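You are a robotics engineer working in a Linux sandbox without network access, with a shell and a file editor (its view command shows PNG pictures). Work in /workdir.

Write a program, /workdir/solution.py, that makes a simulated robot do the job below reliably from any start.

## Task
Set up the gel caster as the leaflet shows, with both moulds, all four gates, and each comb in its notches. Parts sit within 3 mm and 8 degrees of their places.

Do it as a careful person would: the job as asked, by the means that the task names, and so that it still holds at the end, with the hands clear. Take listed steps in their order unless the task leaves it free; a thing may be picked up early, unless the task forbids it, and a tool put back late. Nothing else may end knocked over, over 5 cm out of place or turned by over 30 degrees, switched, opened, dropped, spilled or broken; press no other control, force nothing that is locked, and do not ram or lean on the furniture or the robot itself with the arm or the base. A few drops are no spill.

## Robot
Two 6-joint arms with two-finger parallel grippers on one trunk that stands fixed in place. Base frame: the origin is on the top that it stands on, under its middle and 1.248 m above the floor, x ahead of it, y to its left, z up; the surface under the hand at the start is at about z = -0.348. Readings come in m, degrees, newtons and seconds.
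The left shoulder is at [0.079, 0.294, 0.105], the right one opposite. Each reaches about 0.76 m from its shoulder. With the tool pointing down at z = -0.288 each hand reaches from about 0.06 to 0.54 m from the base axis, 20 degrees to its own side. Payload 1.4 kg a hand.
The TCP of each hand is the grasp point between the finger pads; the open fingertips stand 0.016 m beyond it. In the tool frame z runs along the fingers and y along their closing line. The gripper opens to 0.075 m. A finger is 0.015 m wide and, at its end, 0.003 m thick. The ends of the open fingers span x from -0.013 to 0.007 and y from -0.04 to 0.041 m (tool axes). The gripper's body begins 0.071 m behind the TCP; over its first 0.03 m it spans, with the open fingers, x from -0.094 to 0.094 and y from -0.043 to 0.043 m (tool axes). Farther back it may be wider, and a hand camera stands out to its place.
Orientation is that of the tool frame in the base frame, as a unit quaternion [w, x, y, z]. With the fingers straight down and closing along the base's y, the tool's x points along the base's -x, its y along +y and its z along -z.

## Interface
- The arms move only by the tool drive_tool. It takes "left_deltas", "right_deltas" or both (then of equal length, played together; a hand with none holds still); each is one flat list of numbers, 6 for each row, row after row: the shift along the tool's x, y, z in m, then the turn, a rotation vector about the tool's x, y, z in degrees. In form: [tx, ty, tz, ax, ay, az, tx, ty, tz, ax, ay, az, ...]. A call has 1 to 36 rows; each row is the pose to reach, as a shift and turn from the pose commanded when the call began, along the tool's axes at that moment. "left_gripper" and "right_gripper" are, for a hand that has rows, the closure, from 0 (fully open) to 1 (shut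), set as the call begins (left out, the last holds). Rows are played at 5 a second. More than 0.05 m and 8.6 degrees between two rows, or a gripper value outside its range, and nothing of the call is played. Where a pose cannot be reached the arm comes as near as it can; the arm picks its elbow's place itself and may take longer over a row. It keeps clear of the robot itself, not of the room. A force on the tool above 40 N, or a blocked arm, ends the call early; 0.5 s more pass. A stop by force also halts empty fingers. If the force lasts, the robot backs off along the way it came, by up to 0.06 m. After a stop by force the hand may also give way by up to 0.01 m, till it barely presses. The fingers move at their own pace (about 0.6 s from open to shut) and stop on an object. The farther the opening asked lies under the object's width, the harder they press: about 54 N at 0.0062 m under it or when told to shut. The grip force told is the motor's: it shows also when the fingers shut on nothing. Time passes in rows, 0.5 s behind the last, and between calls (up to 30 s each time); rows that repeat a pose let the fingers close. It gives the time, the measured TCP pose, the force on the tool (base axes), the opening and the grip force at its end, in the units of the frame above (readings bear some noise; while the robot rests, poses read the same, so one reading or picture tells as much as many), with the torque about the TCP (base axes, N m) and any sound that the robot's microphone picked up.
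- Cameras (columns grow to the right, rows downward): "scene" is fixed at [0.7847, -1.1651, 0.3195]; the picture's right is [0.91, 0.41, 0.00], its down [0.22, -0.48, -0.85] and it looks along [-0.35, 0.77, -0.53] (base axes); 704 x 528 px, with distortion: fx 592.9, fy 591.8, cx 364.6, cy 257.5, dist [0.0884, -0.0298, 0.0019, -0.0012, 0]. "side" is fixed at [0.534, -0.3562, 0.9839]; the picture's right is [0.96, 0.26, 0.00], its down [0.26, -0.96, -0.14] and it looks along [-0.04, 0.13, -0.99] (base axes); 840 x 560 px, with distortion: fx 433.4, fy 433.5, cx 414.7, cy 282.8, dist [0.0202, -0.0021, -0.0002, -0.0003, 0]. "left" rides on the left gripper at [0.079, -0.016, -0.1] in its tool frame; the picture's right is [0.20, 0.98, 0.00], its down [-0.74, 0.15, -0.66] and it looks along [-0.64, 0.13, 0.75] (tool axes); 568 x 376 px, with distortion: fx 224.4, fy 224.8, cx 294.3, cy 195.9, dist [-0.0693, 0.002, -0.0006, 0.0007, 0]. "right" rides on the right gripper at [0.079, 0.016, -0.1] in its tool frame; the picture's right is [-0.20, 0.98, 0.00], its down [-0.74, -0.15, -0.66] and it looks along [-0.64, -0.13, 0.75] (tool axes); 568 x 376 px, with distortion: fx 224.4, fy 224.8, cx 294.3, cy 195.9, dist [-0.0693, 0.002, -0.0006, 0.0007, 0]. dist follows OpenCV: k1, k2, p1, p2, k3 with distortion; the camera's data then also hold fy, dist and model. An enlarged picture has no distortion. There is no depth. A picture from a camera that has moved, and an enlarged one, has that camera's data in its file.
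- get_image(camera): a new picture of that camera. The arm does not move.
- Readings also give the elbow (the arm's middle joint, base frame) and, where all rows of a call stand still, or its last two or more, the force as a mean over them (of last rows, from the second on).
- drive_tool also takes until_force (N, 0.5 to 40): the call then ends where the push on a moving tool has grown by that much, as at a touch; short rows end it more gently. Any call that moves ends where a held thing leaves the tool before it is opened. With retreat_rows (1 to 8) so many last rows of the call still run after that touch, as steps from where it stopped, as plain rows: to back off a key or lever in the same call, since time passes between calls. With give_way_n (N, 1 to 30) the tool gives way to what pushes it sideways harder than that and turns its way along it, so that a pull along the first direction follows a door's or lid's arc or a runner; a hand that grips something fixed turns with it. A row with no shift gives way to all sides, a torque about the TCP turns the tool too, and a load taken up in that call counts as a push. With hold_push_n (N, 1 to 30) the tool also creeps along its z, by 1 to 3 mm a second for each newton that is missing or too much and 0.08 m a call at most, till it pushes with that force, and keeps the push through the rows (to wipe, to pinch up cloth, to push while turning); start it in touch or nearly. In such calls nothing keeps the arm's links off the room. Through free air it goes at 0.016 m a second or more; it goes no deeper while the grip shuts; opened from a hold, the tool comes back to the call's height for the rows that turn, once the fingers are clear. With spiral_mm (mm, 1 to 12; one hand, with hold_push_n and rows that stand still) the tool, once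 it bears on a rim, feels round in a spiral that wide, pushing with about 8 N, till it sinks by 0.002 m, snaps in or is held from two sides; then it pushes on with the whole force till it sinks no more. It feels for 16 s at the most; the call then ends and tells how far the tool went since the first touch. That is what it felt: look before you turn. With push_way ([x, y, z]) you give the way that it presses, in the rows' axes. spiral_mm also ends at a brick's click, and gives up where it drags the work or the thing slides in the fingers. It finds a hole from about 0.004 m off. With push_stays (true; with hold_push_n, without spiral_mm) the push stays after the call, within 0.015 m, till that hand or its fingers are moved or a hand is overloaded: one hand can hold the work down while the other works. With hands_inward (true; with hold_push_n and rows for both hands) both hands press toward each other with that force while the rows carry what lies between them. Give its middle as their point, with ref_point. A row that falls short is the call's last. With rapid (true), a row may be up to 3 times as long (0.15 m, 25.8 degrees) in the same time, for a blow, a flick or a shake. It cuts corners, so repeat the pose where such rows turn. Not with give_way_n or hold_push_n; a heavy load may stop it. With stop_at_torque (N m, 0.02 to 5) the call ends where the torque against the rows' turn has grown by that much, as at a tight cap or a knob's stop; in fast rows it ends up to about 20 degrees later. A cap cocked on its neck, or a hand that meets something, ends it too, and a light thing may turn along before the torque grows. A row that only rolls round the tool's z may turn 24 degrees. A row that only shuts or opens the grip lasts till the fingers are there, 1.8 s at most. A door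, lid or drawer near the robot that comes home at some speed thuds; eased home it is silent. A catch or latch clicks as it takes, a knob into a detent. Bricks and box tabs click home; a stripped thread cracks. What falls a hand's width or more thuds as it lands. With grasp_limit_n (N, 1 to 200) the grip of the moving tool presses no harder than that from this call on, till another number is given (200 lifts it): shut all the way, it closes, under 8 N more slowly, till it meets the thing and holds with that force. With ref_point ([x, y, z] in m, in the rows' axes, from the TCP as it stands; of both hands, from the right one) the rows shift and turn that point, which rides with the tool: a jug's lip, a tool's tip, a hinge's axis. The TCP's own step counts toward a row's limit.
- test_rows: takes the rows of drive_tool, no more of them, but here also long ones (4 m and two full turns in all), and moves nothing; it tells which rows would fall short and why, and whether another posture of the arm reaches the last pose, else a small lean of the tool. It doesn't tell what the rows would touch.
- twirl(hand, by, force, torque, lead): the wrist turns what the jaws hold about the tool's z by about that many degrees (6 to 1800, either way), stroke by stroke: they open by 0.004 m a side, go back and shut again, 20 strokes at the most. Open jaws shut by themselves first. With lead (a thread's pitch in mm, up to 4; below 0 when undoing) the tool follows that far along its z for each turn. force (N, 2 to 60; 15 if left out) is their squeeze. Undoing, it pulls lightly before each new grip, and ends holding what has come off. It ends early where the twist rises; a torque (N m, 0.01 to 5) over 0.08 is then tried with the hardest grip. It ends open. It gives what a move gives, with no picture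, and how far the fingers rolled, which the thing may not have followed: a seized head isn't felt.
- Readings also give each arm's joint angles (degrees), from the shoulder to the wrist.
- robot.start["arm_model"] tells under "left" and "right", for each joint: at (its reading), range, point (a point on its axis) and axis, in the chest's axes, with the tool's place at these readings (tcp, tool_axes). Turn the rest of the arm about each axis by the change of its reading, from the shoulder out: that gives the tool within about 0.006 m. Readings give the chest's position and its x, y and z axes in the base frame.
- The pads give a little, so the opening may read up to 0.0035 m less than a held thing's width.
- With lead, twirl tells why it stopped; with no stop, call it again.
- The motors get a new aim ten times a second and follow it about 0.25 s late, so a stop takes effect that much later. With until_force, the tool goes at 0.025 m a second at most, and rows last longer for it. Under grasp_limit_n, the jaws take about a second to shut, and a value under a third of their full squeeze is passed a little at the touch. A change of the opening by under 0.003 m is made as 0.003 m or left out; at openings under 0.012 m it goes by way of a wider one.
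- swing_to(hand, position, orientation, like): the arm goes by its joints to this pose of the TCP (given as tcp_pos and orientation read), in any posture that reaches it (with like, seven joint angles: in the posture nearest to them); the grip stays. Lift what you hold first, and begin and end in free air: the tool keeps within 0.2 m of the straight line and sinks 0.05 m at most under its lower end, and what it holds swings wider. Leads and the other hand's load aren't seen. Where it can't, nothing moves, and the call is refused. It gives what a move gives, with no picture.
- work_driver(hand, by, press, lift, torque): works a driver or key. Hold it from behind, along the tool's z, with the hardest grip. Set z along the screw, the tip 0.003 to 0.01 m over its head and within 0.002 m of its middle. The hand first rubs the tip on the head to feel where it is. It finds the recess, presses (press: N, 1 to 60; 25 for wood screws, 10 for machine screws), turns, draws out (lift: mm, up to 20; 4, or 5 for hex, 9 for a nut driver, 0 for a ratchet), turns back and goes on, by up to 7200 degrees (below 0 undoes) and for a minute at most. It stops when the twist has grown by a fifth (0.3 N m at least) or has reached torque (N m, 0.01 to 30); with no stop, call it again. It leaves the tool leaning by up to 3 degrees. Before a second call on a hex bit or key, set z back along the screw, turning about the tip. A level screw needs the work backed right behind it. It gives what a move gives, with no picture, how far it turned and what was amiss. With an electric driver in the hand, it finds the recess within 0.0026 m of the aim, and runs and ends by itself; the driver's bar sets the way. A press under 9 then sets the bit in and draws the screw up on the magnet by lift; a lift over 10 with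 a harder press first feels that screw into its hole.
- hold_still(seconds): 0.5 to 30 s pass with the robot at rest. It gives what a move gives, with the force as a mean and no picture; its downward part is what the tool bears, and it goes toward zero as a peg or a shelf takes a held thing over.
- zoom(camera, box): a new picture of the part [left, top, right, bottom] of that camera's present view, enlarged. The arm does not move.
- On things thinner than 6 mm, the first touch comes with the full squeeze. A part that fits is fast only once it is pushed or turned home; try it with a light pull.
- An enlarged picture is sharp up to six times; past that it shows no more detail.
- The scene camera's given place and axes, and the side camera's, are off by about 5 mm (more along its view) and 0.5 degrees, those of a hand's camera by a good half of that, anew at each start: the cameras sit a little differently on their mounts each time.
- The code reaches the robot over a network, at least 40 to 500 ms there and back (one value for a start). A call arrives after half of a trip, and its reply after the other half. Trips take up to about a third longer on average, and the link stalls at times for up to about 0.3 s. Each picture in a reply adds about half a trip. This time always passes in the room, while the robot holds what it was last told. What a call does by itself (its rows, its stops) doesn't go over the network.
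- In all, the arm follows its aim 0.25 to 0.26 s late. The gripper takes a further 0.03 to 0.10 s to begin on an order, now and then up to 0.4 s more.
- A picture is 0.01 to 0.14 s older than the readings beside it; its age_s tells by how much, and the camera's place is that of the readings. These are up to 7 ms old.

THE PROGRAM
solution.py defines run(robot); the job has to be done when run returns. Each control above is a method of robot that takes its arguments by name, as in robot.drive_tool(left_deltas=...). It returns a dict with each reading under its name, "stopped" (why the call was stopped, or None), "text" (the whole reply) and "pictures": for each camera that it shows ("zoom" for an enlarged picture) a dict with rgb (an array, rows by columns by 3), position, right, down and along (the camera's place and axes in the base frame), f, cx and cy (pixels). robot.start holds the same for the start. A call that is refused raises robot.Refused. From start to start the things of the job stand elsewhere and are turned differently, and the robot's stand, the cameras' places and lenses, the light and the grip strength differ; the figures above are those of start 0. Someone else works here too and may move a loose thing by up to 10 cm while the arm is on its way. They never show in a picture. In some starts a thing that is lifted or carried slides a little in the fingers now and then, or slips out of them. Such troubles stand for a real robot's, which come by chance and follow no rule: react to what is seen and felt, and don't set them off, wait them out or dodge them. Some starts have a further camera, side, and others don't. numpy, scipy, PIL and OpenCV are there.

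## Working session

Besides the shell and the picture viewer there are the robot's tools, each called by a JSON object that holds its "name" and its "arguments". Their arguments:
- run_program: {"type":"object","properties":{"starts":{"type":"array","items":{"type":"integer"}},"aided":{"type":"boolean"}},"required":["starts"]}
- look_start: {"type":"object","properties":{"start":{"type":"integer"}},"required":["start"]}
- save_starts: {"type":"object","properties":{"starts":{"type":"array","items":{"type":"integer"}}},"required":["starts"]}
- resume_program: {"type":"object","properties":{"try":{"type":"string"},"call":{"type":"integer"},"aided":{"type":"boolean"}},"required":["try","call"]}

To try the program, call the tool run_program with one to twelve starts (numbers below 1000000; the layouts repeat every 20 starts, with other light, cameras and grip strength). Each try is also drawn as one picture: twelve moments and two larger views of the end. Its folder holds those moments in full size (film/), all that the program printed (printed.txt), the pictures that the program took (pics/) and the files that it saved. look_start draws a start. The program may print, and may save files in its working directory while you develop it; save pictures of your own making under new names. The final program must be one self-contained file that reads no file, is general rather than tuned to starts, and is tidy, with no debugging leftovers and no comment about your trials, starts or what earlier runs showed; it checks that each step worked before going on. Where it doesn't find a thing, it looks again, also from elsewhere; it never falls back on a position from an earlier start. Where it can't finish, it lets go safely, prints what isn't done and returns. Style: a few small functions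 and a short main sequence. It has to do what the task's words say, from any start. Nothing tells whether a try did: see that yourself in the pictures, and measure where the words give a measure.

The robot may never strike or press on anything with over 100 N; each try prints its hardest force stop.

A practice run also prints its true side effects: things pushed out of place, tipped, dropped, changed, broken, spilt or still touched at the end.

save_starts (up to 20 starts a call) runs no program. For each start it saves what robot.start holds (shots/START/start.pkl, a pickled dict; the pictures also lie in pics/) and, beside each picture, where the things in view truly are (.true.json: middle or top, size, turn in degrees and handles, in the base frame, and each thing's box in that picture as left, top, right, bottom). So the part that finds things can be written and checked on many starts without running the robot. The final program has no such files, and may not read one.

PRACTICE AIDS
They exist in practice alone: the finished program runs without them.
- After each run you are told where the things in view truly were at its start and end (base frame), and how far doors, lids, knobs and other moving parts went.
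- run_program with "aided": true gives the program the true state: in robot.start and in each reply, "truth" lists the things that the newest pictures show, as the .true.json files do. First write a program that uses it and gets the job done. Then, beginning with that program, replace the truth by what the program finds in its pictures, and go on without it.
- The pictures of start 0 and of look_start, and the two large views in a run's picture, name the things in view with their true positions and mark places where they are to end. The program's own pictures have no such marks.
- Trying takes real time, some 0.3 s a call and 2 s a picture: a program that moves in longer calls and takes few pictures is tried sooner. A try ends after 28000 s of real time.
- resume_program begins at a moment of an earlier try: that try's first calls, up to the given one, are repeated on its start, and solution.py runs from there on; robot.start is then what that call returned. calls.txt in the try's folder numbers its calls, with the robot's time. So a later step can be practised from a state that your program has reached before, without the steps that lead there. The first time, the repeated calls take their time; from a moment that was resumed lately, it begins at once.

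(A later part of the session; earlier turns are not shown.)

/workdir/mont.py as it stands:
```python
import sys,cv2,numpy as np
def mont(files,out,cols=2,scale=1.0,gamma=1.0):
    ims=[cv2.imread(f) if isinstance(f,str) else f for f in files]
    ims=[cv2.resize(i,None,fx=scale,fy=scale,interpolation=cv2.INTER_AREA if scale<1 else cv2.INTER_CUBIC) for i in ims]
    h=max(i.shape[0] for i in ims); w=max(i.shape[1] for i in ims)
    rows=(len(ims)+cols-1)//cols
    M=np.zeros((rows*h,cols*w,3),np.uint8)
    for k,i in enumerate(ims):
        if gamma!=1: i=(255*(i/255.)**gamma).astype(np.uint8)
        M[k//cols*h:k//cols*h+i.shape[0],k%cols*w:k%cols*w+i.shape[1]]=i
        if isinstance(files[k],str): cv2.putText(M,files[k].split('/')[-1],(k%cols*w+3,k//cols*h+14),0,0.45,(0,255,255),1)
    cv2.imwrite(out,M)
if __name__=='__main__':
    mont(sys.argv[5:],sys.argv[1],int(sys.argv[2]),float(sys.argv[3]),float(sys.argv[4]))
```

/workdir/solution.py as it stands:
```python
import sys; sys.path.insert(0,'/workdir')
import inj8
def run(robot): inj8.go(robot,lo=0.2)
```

{"name": "run_program", "arguments": {"starts": [760,762,764,766,768,769,770,771,772,773]}}

```text
start 760: the program ran to its end; ended at 888 s after 289 calls; force stops 0; side effects: none; picture: runs/042_start760/film.png
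truly, at the start (base frame, m): gel mould middle [0.353, -0.155, -0.329], turned 90.0 degrees; casting gate middle [0.409, -0.28, -0.316], turned 90.0 degrees; coarse comb middle [0.409, 0.36, -0.315], turned 90.0 degrees; casting gate middle [0.365, -0.28, -0.316], turned 90.0 degrees; fine comb middle [0.365, 0.36, -0.315], turned 90.0 degrees; gel mould middle [0.353, 0.235, -0.329], turned 90.0 degrees; casting gate middle [0.321, -0.28, -0.316], turned 90.0 degrees; fine comb middle [0.277, 0.36, -0.315], turned 90.0 degrees; casting gate middle [0.277, -0.28, -0.316], turned 90.0 degrees; coarse comb middle [0.321, 0.36, -0.315], turned 90.0 degrees; foil cap middle [0.035, -0.225, -0.182], turned -85.0 degrees
truly, at the end (base frame, m): gel mould middle [0.35, -0.015, -0.315], turned 94.0 degrees; casting gate middle [0.409, -0.28, -0.316], turned 90.0 degrees; coarse comb middle [0.409, 0.36, -0.315], turned 90.0 degrees; casting gate middle [0.365, -0.28, -0.316], turned 90.0 degrees; fine comb middle [0.365, 0.36, -0.315], turned 90.0 degrees; gel mould middle [0.342, 0.096, -0.315], turned 94.0 degrees; casting gate middle [0.321, -0.28, -0.316], turned 90.0 degrees; fine comb middle [0.277, 0.36, -0.315], turned 90.0 degrees; casting gate middle [0.454, 0.104, -0.341], turned 91.0 degrees; coarse comb middle [0.321, 0.36, -0.315], turned 90.0 degrees; foil cap middle [0.035, -0.225, -0.182], turned -85.0 degrees; remote control middle [-0.02, -0.515, 0.01], turned -98.0 degrees; comb holder middle [0.343, 0.36, -0.328], turned 90.0 degrees; gate holder middle [0.343, -0.28, -0.334], turned 90.0 degrees
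truly, parts that move: film box flap turns from 0 (shut) to 120 (open) degrees: 16 at the start, 16 to 16 on the way, 16 at the end; rear unit fourth drawer slides from 0 (shut) to 300 (open) mm: 0 at the start, 0 to 0 on the way, 0 at the end
INJECT gate # 104
 F1 5.4/7 L34 plan 65 l edges [ 62 -97  11] [-0.0, 0.8, 0.6]
 F2 5.5/7 L53 plan 73 l edges [ 59 -96  11] [-0.0, 0.8, 0.6]
 F3 4.2/7 L74 plan 96 l edges [  62 -107    0] [-0.0, 1.0, 0.2]
 F4 6.3/7 L93 plan 78 l edges [  55 -112    0] [-0.0, 1.0, 0.1]
 F5 6.4/7 L106 plan 81 l edges [  55 -112    0] [-0.0, 1.0, 0.1]
 F6 6.3/7 L119 plan 88 l edges [  55 -113    0] [-0.0, 1.0, 0.2]
GAVE UP a gate has fallen where the fingers cannot take it F 7 L 132
Stopped: a gate has fallen where the fingers cannot take it.
Not in place: gate, gate, gate, gate, coarse comb, fine comb, fine comb, coarse comb
notes ['#203  5 (left hand): the force on the tool changed', '#226  6 (left hand): the force on the tool changed', '#249  6 (left hand): the force on the tool changed', '#272  7 (left hand): the force on the tool changed']
looks 132 min score 0.66 median 0.74 real 2600 cpu 671

start 762: the program ran to its end; ended at 1499 s after 592 calls; force stops 0; side effects: none; picture: runs/042_start762/film.png
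truly, at the start (base frame, m): gel mould middle [0.353, -0.105, -0.329], turned 90.0 degrees; casting gate middle [0.409, -0.23, -0.316], turned 90.0 degrees; coarse comb middle [0.409, 0.41, -0.315], turned 90.0 degrees; casting gate middle [0.365, -0.23, -0.316], turned 90.0 degrees; fine comb middle [0.365, 0.41, -0.315], turned 90.0 degrees; gel mould middle [0.353, 0.285, -0.329], turned 90.0 degrees; casting gate middle [0.321, -0.23, -0.316], turned 90.0 degrees; fine comb middle [0.277, 0.41, -0.315], turned 90.0 degrees; casting gate middle [0.277, -0.23, -0.316], turned 90.0 degrees; coarse comb middle [0.321, 0.41, -0.315], turned 90.0 degrees; foil cap middle [0.035, -0.175, -0.182], turned -85.0 degrees
truly, at the end (base frame, m): gel mould middle [0.354, 0.035, -0.315], turned 90.0 degrees; casting gate middle [0.407, 0.147, -0.31], turned 90.0 degrees; coarse comb middle [0.322, 0.034, -0.302], turned 90.0 degrees; casting gate middle [0.407, 0.033, -0.31], turned 90.0 degrees; fine comb middle [0.354, 0.035, -0.302], turned 90.0 degrees; gel mould middle [0.453, -0.062, -0.325], turned 104.0 degrees; casting gate middle [0.3, 0.147, -0.31], turned 90.0 degrees; fine comb middle [0.276, 0.41, -0.315], turned 90.0 degrees; casting gate middle [0.3, 0.033, -0.31], turned -90.0 degrees; coarse comb middle [0.335, 0.318, -0.321], turned -81.0 degrees; foil cap middle [0.035, -0.175, -0.182], turned -85.0 degrees; remote control middle [-0.02, -0.465, 0.01], turned -98.0 degrees; comb holder middle [0.343, 0.41, -0.328], turned 90.0 degrees; gate holder middle [0.342, -0.23, -0.334], turned 90.0 degrees
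truly, parts that move: film box flap turns from 0 (shut) to 120 (open) degrees: 16 at the start, 16 to 16 on the way, 16 at the end
INJECT gate # 217
 F1 6.7/7 L74 plan 36 l edges [-12  95   1] [0.0, 1.0, 0.0]
  swing 0.81 [ 1  0 -1  0 -2  1]
 PASSED # 274
INJECT coarse comb # 346
 F2 6.6/7 L130 plan 70 l edges [11 -1 19] [0.0, 1.0, 0.0]
 F3 6.8/7 L145 plan 90 l edges [11 -2 19] [0.0, 1.0, 0.0]
 F4 6.8/7 L158 plan 104 r edges [11 -1 19] [0.0, 1.0, -0.0]
  swing 0.72 [-5 -1  6 -3 -2  0]
 F5 7.2/7 L173 plan 38 r edges [-131    5   11] [0.2, 1.0, -0.0]
  swing 0.71 [ 3  0  3  2 -1 -1]
  swing 0.73 [ 3  0  3  2 -3  0]
  swing 0.76 [ 2  0  4  2 -5  0]
 PASSED # 509
INJECT coarse comb # 571
GAVE UP a coarse comb has fallen and is nowhere to be seen F 6 L 243
Stopped: a coarse comb has fallen and is nowhere to be seen.
Not in place: fine comb, coarse comb
notes ['#68  5 (left hand): the held thing left the tool; ', '#245  8 (left hand): the force on the tool changed', '#374  7 (left hand): the force on the tool changed', '#397  9 (left hand): the force on the tool changed', '#430 heard: thud']
looks 243 min score 0.40 median 0.73 real 3984 cpu 1161

start 764: the program ran to its end; ended at 690 s after 378 calls; force stops 0; side effects: none; picture: runs/042_start764/film.png
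truly, at the start (base frame, m): gel mould middle [0.297, 0.105, 0.019], turned -90.0 degrees; casting gate middle [0.241, 0.23, 0.032], turned -90.0 degrees; coarse comb middle [0.241, -0.41, 0.033], turned -90.0 degrees; casting gate middle [0.285, 0.23, 0.032], turned -90.0 degrees; fine comb middle [0.285, -0.41, 0.033], turned -90.0 degrees; gel mould middle [0.297, -0.285, 0.019], turned -90.0 degrees; casting gate middle [0.329, 0.23, 0.032], turned -90.0 degrees; fine comb middle [0.373, -0.41, 0.033], turned -90.0 degrees; casting gate middle [0.373, 0.23, 0.032], turned -90.0 degrees; coarse comb middle [0.329, -0.41, 0.033], turned -90.0 degrees; gate holder middle [0.307, 0.23, 0.014], turned -90.0 degrees; comb holder middle [0.307, -0.41, 0.02], turned -90.0 degrees; gel caster middle [0.288, -0.09, 0.023], turned -90.0 degrees; gel kit tray middle [0.307, -0.09, 0.006], turned -90.0 degrees; leaflet middle [0.26, 0.607, 0.133], turned -68.0 degrees; foil cap middle [0.615, 0.175, 0.166], turned 95.0 degrees
truly, at the end (base frame, m): gel mould middle [0.297, -0.034, 0.033], turned -90.0 degrees; casting gate middle [0.243, -0.145, 0.038], turned -90.0 degrees; coarse comb middle [0.297, -0.146, 0.046], turned -90.0 degrees; casting gate middle [0.244, -0.033, 0.038], turned -90.0 degrees; fine comb middle [0.329, -0.147, 0.046], turned -90.0 degrees; gel mould middle [0.297, -0.146, 0.033], turned -90.0 degrees; casting gate middle [0.351, -0.147, 0.038], turned -90.0 degrees; fine comb middle [0.405, -0.215, 0.007], turned 50.0 degrees; casting gate middle [0.35, -0.033, 0.038], turned -90.0 degrees; coarse comb middle [0.329, -0.035, 0.046], turned -91.0 degrees; comb holder middle [0.311, -0.41, 0.02], turned -90.0 degrees; gate holder middle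 [0.311, 0.23, 0.014], turned -89.0 degrees; foil cap middle [0.615, 0.175, 0.166], turned 95.0 degrees; conical flask middle [0.615, 0.175, 0.088], turned 95.0 degrees; gel caster middle [0.288, -0.09, 0.023], turned -90.0 degrees; gel kit tray middle [0.307, -0.09, 0.006], turned -90.0 degrees
truly, parts that move: film box flap turns from 0 (shut) to 120 (open) degrees: 16 at the start, 16 to 16 on the way, 16 at the end; rear unit fourth drawer slides from 0 (shut) to 300 (open) mm: 0 at the start, 0 to 0 on the way, 0 at the end
INJECT gate # 117
INJECT fine comb # 258
GAVE UP the right hand does not get where it should F None L 83
INJECT coarse comb # 345
The gel caster is set up.
notes ['#38  5 (left hand): the held thing left the tool; ', '#270 the right forearm leant on something, up to 2', '#271 the right forearm leant on something, up to 3', '#272  2 (right hand): the arm was blocked (forearm', '#273 the right forearm leant on something, up to 3', '#274 the right forearm leant on something, up to 3']
looks 120 min score 0.00 median 0.75 real 1571 cpu 245

start 766: the program ran to its end; ended at 504 s after 214 calls; force stops 0; side effects: none; picture: runs/042_start766/film.png
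truly, at the start (base frame, m): gel mould middle [0.353, -0.255, -0.329], turned 90.0 degrees; casting gate middle [0.409, -0.38, -0.316], turned 90.0 degrees; coarse comb middle [0.409, 0.26, -0.315], turned 90.0 degrees; casting gate middle [0.365, -0.38, -0.316], turned 90.0 degrees; fine comb middle [0.365, 0.26, -0.315], turned 90.0 degrees; gel mould middle [0.353, 0.135, -0.329], turned 90.0 degrees; casting gate middle [0.321, -0.38, -0.316], turned 90.0 degrees; fine comb middle [0.277, 0.26, -0.315], turned 90.0 degrees; casting gate middle [0.277, -0.38, -0.316], turned 90.0 degrees; coarse comb middle [0.321, 0.26, -0.315], turned 90.0 degrees; foil cap middle [0.035, -0.325, -0.182], turned -85.0 degrees
truly, at the end (base frame, m): gel mould middle [0.353, -0.116, -0.315], turned 90.0 degrees; casting gate middle [0.408, -0.38, -0.316], turned 90.0 degrees; coarse comb middle [0.409, 0.26, -0.315], turned 90.0 degrees; casting gate middle [0.407, -0.003, -0.31], turned 90.0 degrees; fine comb middle [0.365, 0.26, -0.315], turned 90.0 degrees; gel mould middle [0.353, -0.004, -0.315], turned 90.0 degrees; casting gate middle [0.315, -0.107, -0.297], turned -61.0 degrees; fine comb middle [0.277, 0.26, -0.315], turned 90.0 degrees; casting gate middle [0.299, -0.117, -0.31], turned 90.0 degrees; coarse comb middle [0.321, 0.26, -0.315], turned 90.0 degrees; foil cap middle [0.035, -0.325, -0.182], turned -85.0 degrees; remote control middle [-0.02, -0.615, 0.01], turned -98.0 degrees; gate holder middle [0.342, -0.38, -0.334], turned 90.0 degrees; comb holder middle [0.343, 0.26, -0.328], turned 90.0 degrees
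truly, parts that move: rear unit fourth drawer slides from 0 (shut) to 300 (open) mm: 0 at the start, 0 to 0 on the way, 0 at the end; film box flap turns from 0 (shut) to 120 (open) degrees: 16 at the start, 16 to 16 on the way, 16 at the end
INJECT gate # 176
 F1 3.0/7 L63 plan 44 r faces [-62  51  29] [-0.6, 0.1, 0.8]
GAVE UP a gate has fallen where the fingers cannot take it F 2 L 72
Stopped: a gate has fallen where the fingers cannot take it.
Not in place: gate, gate, coarse comb, fine comb, fine comb, coarse comb
notes []
looks 72 min score 0.58 median 0.75 real 1721 cpu 395

start 768: the program ran to its end; ended at 350 s after 139 calls; force stops 0; side effects: none; picture: runs/042_start768/film.png
truly, at the start (base frame, m): gel mould middle [0.403, -0.205, -0.329], turned 90.0 degrees; casting gate middle [0.459, -0.33, -0.316], turned 90.0 degrees; coarse comb middle [0.459, 0.31, -0.315], turned 90.0 degrees; casting gate middle [0.415, -0.33, -0.316], turned 90.0 degrees; fine comb middle [0.415, 0.31, -0.315], turned 90.0 degrees; gel mould middle [0.403, 0.185, -0.329], turned 90.0 degrees; casting gate middle [0.371, -0.33, -0.316], turned 90.0 degrees; fine comb middle [0.327, 0.31, -0.315], turned 90.0 degrees; casting gate middle [0.327, -0.33, -0.316], turned 90.0 degrees; coarse comb middle [0.371, 0.31, -0.315], turned 90.0 degrees; foil cap middle [0.085, -0.275, -0.182], turned -85.0 degrees; film box flap middle [0.006, 0.182, -0.211], turned to 16.0 degrees (shut 0.0, open 120.0)
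truly, at the end (base frame, m): gel mould middle [0.403, -0.066, -0.315], turned 90.0 degrees; casting gate middle [0.46, -0.33, -0.316], turned 90.0 degrees; coarse comb middle [0.459, 0.31, -0.315], turned 90.0 degrees; casting gate middle [0.416, -0.33, -0.316], turned 90.0 degrees; fine comb middle [0.415, 0.31, -0.315], turned 90.0 degrees; gel mould middle [0.403, 0.046, -0.315], turned 90.0 degrees; casting gate middle [0.445, 0.052, -0.292], turned -160.0 degrees; fine comb middle [0.327, 0.31, -0.315], turned 90.0 degrees; casting gate middle [0.328, -0.33, -0.316], turned 90.0 degrees; coarse comb middle [0.371, 0.31, -0.315], turned 90.0 degrees; foil cap middle [0.085, -0.275, -0.182], turned -85.0 degrees; remote control middle [0.03, -0.565, 0.01], turned -98.0 degrees; gate holder middle [0.394, -0.33, -0.334], turned 90.0 degrees; comb holder middle [0.393, 0.31, -0.328], turned 90.0 degrees; spray bottle trigger middle [-0.043, 0.402, -0.157], turned to -0.0 degrees (shut 0.0, open 22.0)
truly, parts that move: film box flap turns from 0 (shut) to 120 (open) degrees: 16 at the start, 16 to 16 on the way, 16 at the end; rear unit fourth drawer slides from 0 (shut) to 300 (open) mm: 0 at the start, 0 to 0 on the way, 0 at the end; spray bottle trigger turns from 0 (shut) to 22 (open) degrees: -0 at the start, -0 to -0 on the way, -0 at the end
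INJECT gate # 118
GAVE UP a gate has fallen where the fingers cannot take it F 1 L 37
Stopped: a gate has fallen where the fingers cannot take it.
Not in place: gate, gate, gate, gate, coarse comb, fine comb, fine comb, coarse comb
notes []
looks 37 min score 0.23 median 0.71 real 1078 cpu 218

start 769: the program ran to its end; ended at 1065 s after 414 calls; force stops 0; side effects: cast gate1 is still touched; picture: runs/042_start769/film.png
truly, at the start (base frame, m): gel mould middle [0.297, 0.205, 0.019], turned -90.0 degrees; casting gate middle [0.241, 0.33, 0.032], turned -90.0 degrees; coarse comb middle [0.241, -0.31, 0.033], turned -90.0 degrees; casting gate middle [0.285, 0.33, 0.032], turned -90.0 degrees; fine comb middle [0.285, -0.31, 0.033], turned -90.0 degrees; gel mould middle [0.297, -0.185, 0.019], turned -90.0 degrees; casting gate middle [0.329, 0.33, 0.032], turned -90.0 degrees; fine comb middle [0.373, -0.31, 0.033], turned -90.0 degrees; casting gate middle [0.373, 0.33, 0.032], turned -90.0 degrees; coarse comb middle [0.329, -0.31, 0.033], turned -90.0 degrees; comb holder middle [0.307, -0.31, 0.02], turned -90.0 degrees; gate holder middle [0.307, 0.33, 0.014], turned -90.0 degrees; foil cap middle [0.615, 0.275, 0.166], turned 95.0 degrees; gel caster middle [0.288, 0.01, 0.023], turned -90.0 degrees; gel kit tray middle [0.307, 0.01, 0.006], turned -90.0 degrees; conical flask middle [0.615, 0.275, 0.088], turned 95.0 degrees
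truly, at the end (base frame, m): gel mould middle [0.297, 0.066, 0.033], turned -90.0 degrees; casting gate middle [0.278, -0.294, 0.154], turned 0.0 degrees; coarse comb middle [0.241, -0.31, 0.033], turned -90.0 degrees; casting gate middle [0.288, 0.33, 0.032], turned -89.0 degrees; fine comb middle [0.285, -0.31, 0.033], turned -90.0 degrees; gel mould middle [0.297, -0.047, 0.033], turned -90.0 degrees; casting gate middle [0.332, 0.33, 0.032], turned -89.0 degrees; fine comb middle [0.373, -0.31, 0.033], turned -90.0 degrees; casting gate middle [0.35, -0.045, 0.038], turned -90.0 degrees; coarse comb middle [0.329, -0.31, 0.033], turned -90.0 degrees; gate holder middle [0.31, 0.33, 0.014], turned -89.0 degrees; comb holder middle [0.307, -0.31, 0.02], turned -90.0 degrees; foil cap middle [0.615, 0.275, 0.166], turned 95.0 degrees; conical flask middle [0.615, 0.275, 0.088], turned 95.0 degrees; gel caster middle [0.288, 0.01, 0.023], turned -90.0 degrees; gel kit tray middle [0.307, 0.01, 0.006], turned -90.0 degrees
truly, parts that move: film box flap turns from 0 (shut) to 120 (open) degrees: 16 at the start, 16 to 16 on the way, 16 at the end
INJECT gate # 147
 F1 6.7/7 L48 plan 49 l edges [-51  98   9] [-0.2, 1.0, 0.1]
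  swing 0.81 [ 2  0 -1  3  0  5]
 PASSED # 195
 F2 4.3/7 L73 plan 60 r faces [56 60 23] [-0.3, 0.0, 1.0]
 F3 3.3/7 L84 plan 82 l faces [54 59 18] [0.3, 0.0, 1.0]
 F4 3.9/7 L99 plan 66 l faces [-9 72 30] [0.7, 0.6, 0.3]
 F5 4.8/7 L114 plan 87 r edges [ 0 79 21] [0.4, 0.8, 0.5]
 F6 4.6/7 L129 plan 104 r edges [ 0 80 19] [0.4, 0.8, 0.5]
  swing 0.75 [ 0  0  0  1  0 -2]
  swing 0.69 [ 0  0  0  2  0 -2]
  swing 0.60 [ 0  0  0  2  0 -2]
GAVE UP the right hand does not get where it should F 6 L 195
Stopped: the right hand does not get where it should.
Not in place: gate, gate, gate, coarse comb, fine comb, fine comb, coarse comb
notes ['#196  10 (right hand): the held thing left the too', '#273  4 (left hand): the force on the tool changed', '#299  8 (right hand): the force on the tool change', '#334 the right forearm leant on something, up to 6', '#335  4 (right hand): the arm was blocked; the com', '#336 the right forearm leant on something, up to 6']
looks 195 min score 0.32 median 0.76 real 3518 cpu 1059

start 770: the program ran to its end; ended at 512 s after 244 calls; force stops 0; side effects: none; picture: runs/042_start770/film.png
truly, at the start (base frame, m): gel mould middle [0.353, -0.155, -0.329], turned 90.0 degrees; casting gate middle [0.409, -0.28, -0.316], turned 90.0 degrees; coarse comb middle [0.409, 0.36, -0.315], turned 90.0 degrees; casting gate middle [0.365, -0.28, -0.316], turned 90.0 degrees; fine comb middle [0.365, 0.36, -0.315], turned 90.0 degrees; gel mould middle [0.353, 0.235, -0.329], turned 90.0 degrees; casting gate middle [0.321, -0.28, -0.316], turned 90.0 degrees; fine comb middle [0.277, 0.36, -0.315], turned 90.0 degrees; casting gate middle [0.277, -0.28, -0.316], turned 90.0 degrees; coarse comb middle [0.321, 0.36, -0.315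], turned 90.0 degrees; foil cap middle [0.035, -0.225, -0.182], turned -85.0 degrees
truly, at the end (base frame, m): gel mould middle [0.353, -0.016, -0.315], turned 90.0 degrees; casting gate middle [0.407, -0.011, -0.324], turned 21.0 degrees; coarse comb middle [0.409, 0.36, -0.315], turned 90.0 degrees; casting gate middle [0.367, -0.28, -0.316], turned 90.0 degrees; fine comb middle [0.365, 0.36, -0.315], turned 90.0 degrees; gel mould middle [0.352, 0.095, -0.315], turned 90.0 degrees; casting gate middle [0.299, 0.096, -0.31], turned 90.0 degrees; fine comb middle [0.277, 0.36, -0.315], turned 90.0 degrees; casting gate middle [0.407, 0.096, -0.31], turned 90.0 degrees; coarse comb middle [0.321, 0.36, -0.315], turned 90.0 degrees; foil cap middle [0.035, -0.225, -0.182], turned -85.0 degrees; remote control middle [-0.02, -0.515, 0.01], turned -98.0 degrees; comb holder middle [0.343, 0.36, -0.328], turned 90.0 degrees; gate holder middle [0.345, -0.28, -0.334], turned 90.0 degrees
truly, parts that move: rear unit fourth drawer slides from 0 (shut) to 300 (open) mm: 0 at the start, 0 to 0 on the way, 0 at the end; film box flap turns from 0 (shut) to 120 (open) degrees: 16 at the start, 16 to 16 on the way, 16 at the end
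INJECT gate # 184
 F1 6.2/7 L62 plan 94 l edges [-50 -55  14] [-0.0, 1.0, 0.0]
GAVE UP a gate has fallen where the fingers cannot take it F 2 L 89
Stopped: a gate has fallen where the fingers cannot take it.
Not in place: gate, gate, coarse comb, fine comb, fine comb, coarse comb
notes ['#211 left hand out of reach, approached as far as ', '#213 left hand out of reach, approached as far as ', '#215 left hand out of reach, approached as far as ', '#217 left hand out of reach, approached as far as ', '#219 left hand out of reach, approached as far as ', '#221 left hand out of reach, approached as far as ']
looks 89 min score 0.48 median 0.74 real 1627 cpu 346

start 771: the program ran to its end; ended at 1226 s after 509 calls; force stops 0; side effects: none; picture: runs/042_start771/film.png
truly, at the start (base frame, m): gel mould middle [0.403, -0.155, -0.329], turned 90.0 degrees; casting gate middle [0.459, -0.28, -0.316], turned 90.0 degrees; coarse comb middle [0.459, 0.36, -0.315], turned 90.0 degrees; casting gate middle [0.415, -0.28, -0.316], turned 90.0 degrees; fine comb middle [0.415, 0.36, -0.315], turned 90.0 degrees; gel mould middle [0.403, 0.235, -0.329], turned 90.0 degrees; casting gate middle [0.371, -0.28, -0.316], turned 90.0 degrees; fine comb middle [0.327, 0.36, -0.315], turned 90.0 degrees; casting gate middle [0.327, -0.28, -0.316], turned 90.0 degrees; coarse comb middle [0.371, 0.36, -0.315], turned 90.0 degrees; foil cap middle [0.085, -0.225, -0.182], turned -85.0 degrees
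truly, at the end (base frame, m): gel mould middle [0.403, -0.016, -0.315], turned 90.0 degrees; casting gate middle [0.457, 0.097, -0.31], turned 90.0 degrees; coarse comb middle [0.403, 0.096, -0.302], turned 90.0 degrees; casting gate middle [0.35, -0.016, -0.31], turned 90.0 degrees; fine comb middle [0.403, -0.018, -0.302], turned 90.0 degrees; gel mould middle [0.403, 0.096, -0.315], turned 90.0 degrees; casting gate middle [0.457, -0.017, -0.31], turned 90.0 degrees; fine comb middle [0.383, 0.278, -0.321], turned -105.0 degrees; casting gate middle [0.35, 0.097, -0.31], turned 90.0 degrees; coarse comb middle [0.371, -0.017, -0.302], turned 90.0 degrees; foil cap middle [0.085, -0.225, -0.182], turned -85.0 degrees; remote control middle [0.03, -0.515, 0.01], turned -98.0 degrees; comb holder middle [0.391, 0.36, -0.328], turned 90.0 degrees; gate holder middle [0.396, -0.28, -0.334], turned 90.0 degrees
truly, parts that move: rear unit fourth drawer slides from 0 (shut) to 300 (open) mm: 0 at the start, 0 to 0 on the way, 0 at the end; film box flap turns from 0 (shut) to 120 (open) degrees: 16 at the start, 16 to 16 on the way, 16 at the end
INJECT gate # 231
 F1 3.8/7 L81 plan 14 l faces [-110   37   32] [-0.7, 0.2, 0.7]
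INJECT fine comb # 346
 F2 5.5/7 L132 plan 6 l faces [60 -5 66] [-0.6, 0.0, 0.8]
INJECT fine comb # 439
 F3 3.6/7 L169 plan 42 l under [240  16   7] [-0.0, 0.0, -1.0]
 F4 3.9/7 L178 plan 45 l under [256  10  14] [0.0, 0.0, -1.0]
  swing 0.77 [ 1  0  0 -1 -1 -1]
GAVE UP the right hand does not get where it should F 4 L 182
Stopped: the right hand does not get where it should.
Not in place: fine comb
notes ['#315 jam coarse comb', '#498 right hand out of reach, approached as far as', '#499 right hand out of reach, approached as far as', '#500 right hand out of reach, approached as far as', '#501 right hand out of reach, approached as far as']
looks 182 min score 0.53 median 0.76 real 3153 cpu 751

start 772: the program ran to its end; ended at 1682 s after 609 calls; force stops 0; side effects: none; picture: runs/042_start772/film.png
truly, at the start (base frame, m): gel mould middle [0.353, -0.155, -0.329], turned 90.0 degrees; casting gate middle [0.409, -0.28, -0.316], turned 90.0 degrees; coarse comb middle [0.409, 0.36, -0.315], turned 90.0 degrees; casting gate middle [0.365, -0.28, -0.316], turned 90.0 degrees; fine comb middle [0.365, 0.36, -0.315], turned 90.0 degrees; gel mould middle [0.353, 0.235, -0.329], turned 90.0 degrees; casting gate middle [0.321, -0.28, -0.316], turned 90.0 degrees; fine comb middle [0.277, 0.36, -0.315], turned 90.0 degrees; casting gate middle [0.277, -0.28, -0.316], turned 90.0 degrees; coarse comb middle [0.321, 0.36, -0.315], turned 90.0 degrees; foil cap middle [0.035, -0.225, -0.182], turned -85.0 degrees
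truly, at the end (base frame, m): gel mould middle [0.353, -0.016, -0.315], turned 90.0 degrees; casting gate middle [0.407, -0.016, -0.31], turned 90.0 degrees; coarse comb middle [0.353, 0.096, -0.302], turned 90.0 degrees; casting gate middle [0.3, 0.095, -0.31], turned 90.0 degrees; fine comb middle [0.322, 0.096, -0.302], turned -90.0 degrees; gel mould middle [0.353, 0.096, -0.315], turned 90.0 degrees; casting gate middle [0.406, 0.096, -0.31], turned 90.0 degrees; fine comb middle [0.353, -0.015, -0.302], turned 90.0 degrees; casting gate middle [0.299, -0.015, -0.31], turned -90.0 degrees; coarse comb middle [0.321, -0.015, -0.302], turned -90.0 degrees; foil cap middle [0.035, -0.225, -0.182], turned -85.0 degrees; remote control middle [-0.02, -0.515, 0.01], turned -98.0 degrees; comb holder middle [0.343, 0.36, -0.328], turned 90.0 degrees; gate holder middle [0.345, -0.28, -0.334], turned 90.0 degrees
truly, parts that move: film box flap turns from 0 (shut) to 120 (open) degrees: 16 at the start, 16 to 16 on the way, 16 at the end
INJECT gate # 116
 F1 4.4/7 L40 plan 62 r edges [-101   16   25] [-0.8, 0.6, 0.0]
  swing 0.84 [ 1  0  0  2  1 -3]
 PASSED # 165
INJECT coarse comb # 297
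 F2 5.8/7 L114 plan 25 l edges [62 45 51] [-0.1, 1.0, 0.2]
 F3 5.8/7 L129 plan 37 r edges [68 46 52] [-0.1, 1.0, 0.1]
  swing 0.65 [0 0 0 0 0 0]
 PASSED # 383
INJECT fine comb # 501
 F4 4.0/7 L213 plan 41 l under [188  25  11] [-0.0, 0.0, -1.0]
  swing 0.75 [-1  0  3  0  0  0]
 PASSED # 552
 F5 5.9/7 L237 plan 4 l faces [58 18 56] [-0.0, 0.0, 1.0]
The gel caster is set up.
notes ['#470 jam fine comb', '#556  5 (right hand): the held thing left the tool']
looks 255 min score 0.40 median 0.72 real 3978 cpu 1095

start 773: the program ran to its end; ended at 1367 s after 585 calls; force stops 0; side effects: none; picture: runs/042_start773/film.png
truly, at the start (base frame, m): gel mould middle [0.353, -0.155, -0.329], turned 90.0 degrees; casting gate middle [0.409, -0.28, -0.316], turned 90.0 degrees; coarse comb middle [0.409, 0.36, -0.315], turned 90.0 degrees; casting gate middle [0.365, -0.28, -0.316], turned 90.0 degrees; fine comb middle [0.365, 0.36, -0.315], turned 90.0 degrees; gel mould middle [0.353, 0.235, -0.329], turned 90.0 degrees; casting gate middle [0.321, -0.28, -0.316], turned 90.0 degrees; fine comb middle [0.277, 0.36, -0.315], turned 90.0 degrees; casting gate middle [0.277, -0.28, -0.316], turned 90.0 degrees; coarse comb middle [0.321, 0.36, -0.315], turned 90.0 degrees; foil cap middle [0.035, -0.225, -0.182], turned -85.0 degrees
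truly, at the end (base frame, m): gel mould middle [0.354, -0.016, -0.315], turned 90.0 degrees; casting gate middle [0.3, -0.016, -0.31], turned 90.0 degrees; coarse comb middle [0.353, 0.097, -0.302], turned -90.0 degrees; casting gate middle [0.3, 0.096, -0.31], turned 90.0 degrees; fine comb middle [0.354, -0.015, -0.302], turned 90.0 degrees; gel mould middle [0.354, 0.096, -0.315], turned 90.0 degrees; casting gate middle [0.407, -0.017, -0.31], turned 90.0 degrees; fine comb middle [0.322, 0.098, -0.302], turned 90.0 degrees; casting gate middle [0.406, 0.095, -0.31], turned 90.0 degrees; coarse comb middle [0.322, -0.016, -0.302], turned 90.0 degrees; foil cap middle [0.035, -0.225, -0.182], turned -85.0 degrees; remote control middle [-0.02, -0.515, 0.01], turned -98.0 degrees; comb holder middle [0.342, 0.36, -0.328], turned 90.0 degrees; gate holder middle [0.343, -0.28, -0.334], turned 90.0 degrees
truly, parts that move: film box flap turns from 0 (shut) to 120 (open) degrees: 16 at the start, 16 to 16 on the way, 16 at the end
INJECT gate # 142
 F1 3.9/7 L49 plan 11 l faces [-133   46   25] [-0.3, 0.0, 1.0]
INJECT coarse comb # 322
 F2 3.4/7 L123 plan 5 l faces [ 6 38 63] [-0.5, 0.2, 0.9]
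INJECT coarse comb # 419
 F3 6.6/7 L163 plan 50 l edges [60 19 48] [-0.1, 1.0, 0.1]
  swing 0.42 [0 0 0 0 0 0]
 PASSED # 472
The gel caster is set up.
notes ['#186 jam gate']
looks 229 min score 0.00 median 0.72 real 3484 cpu 845
```

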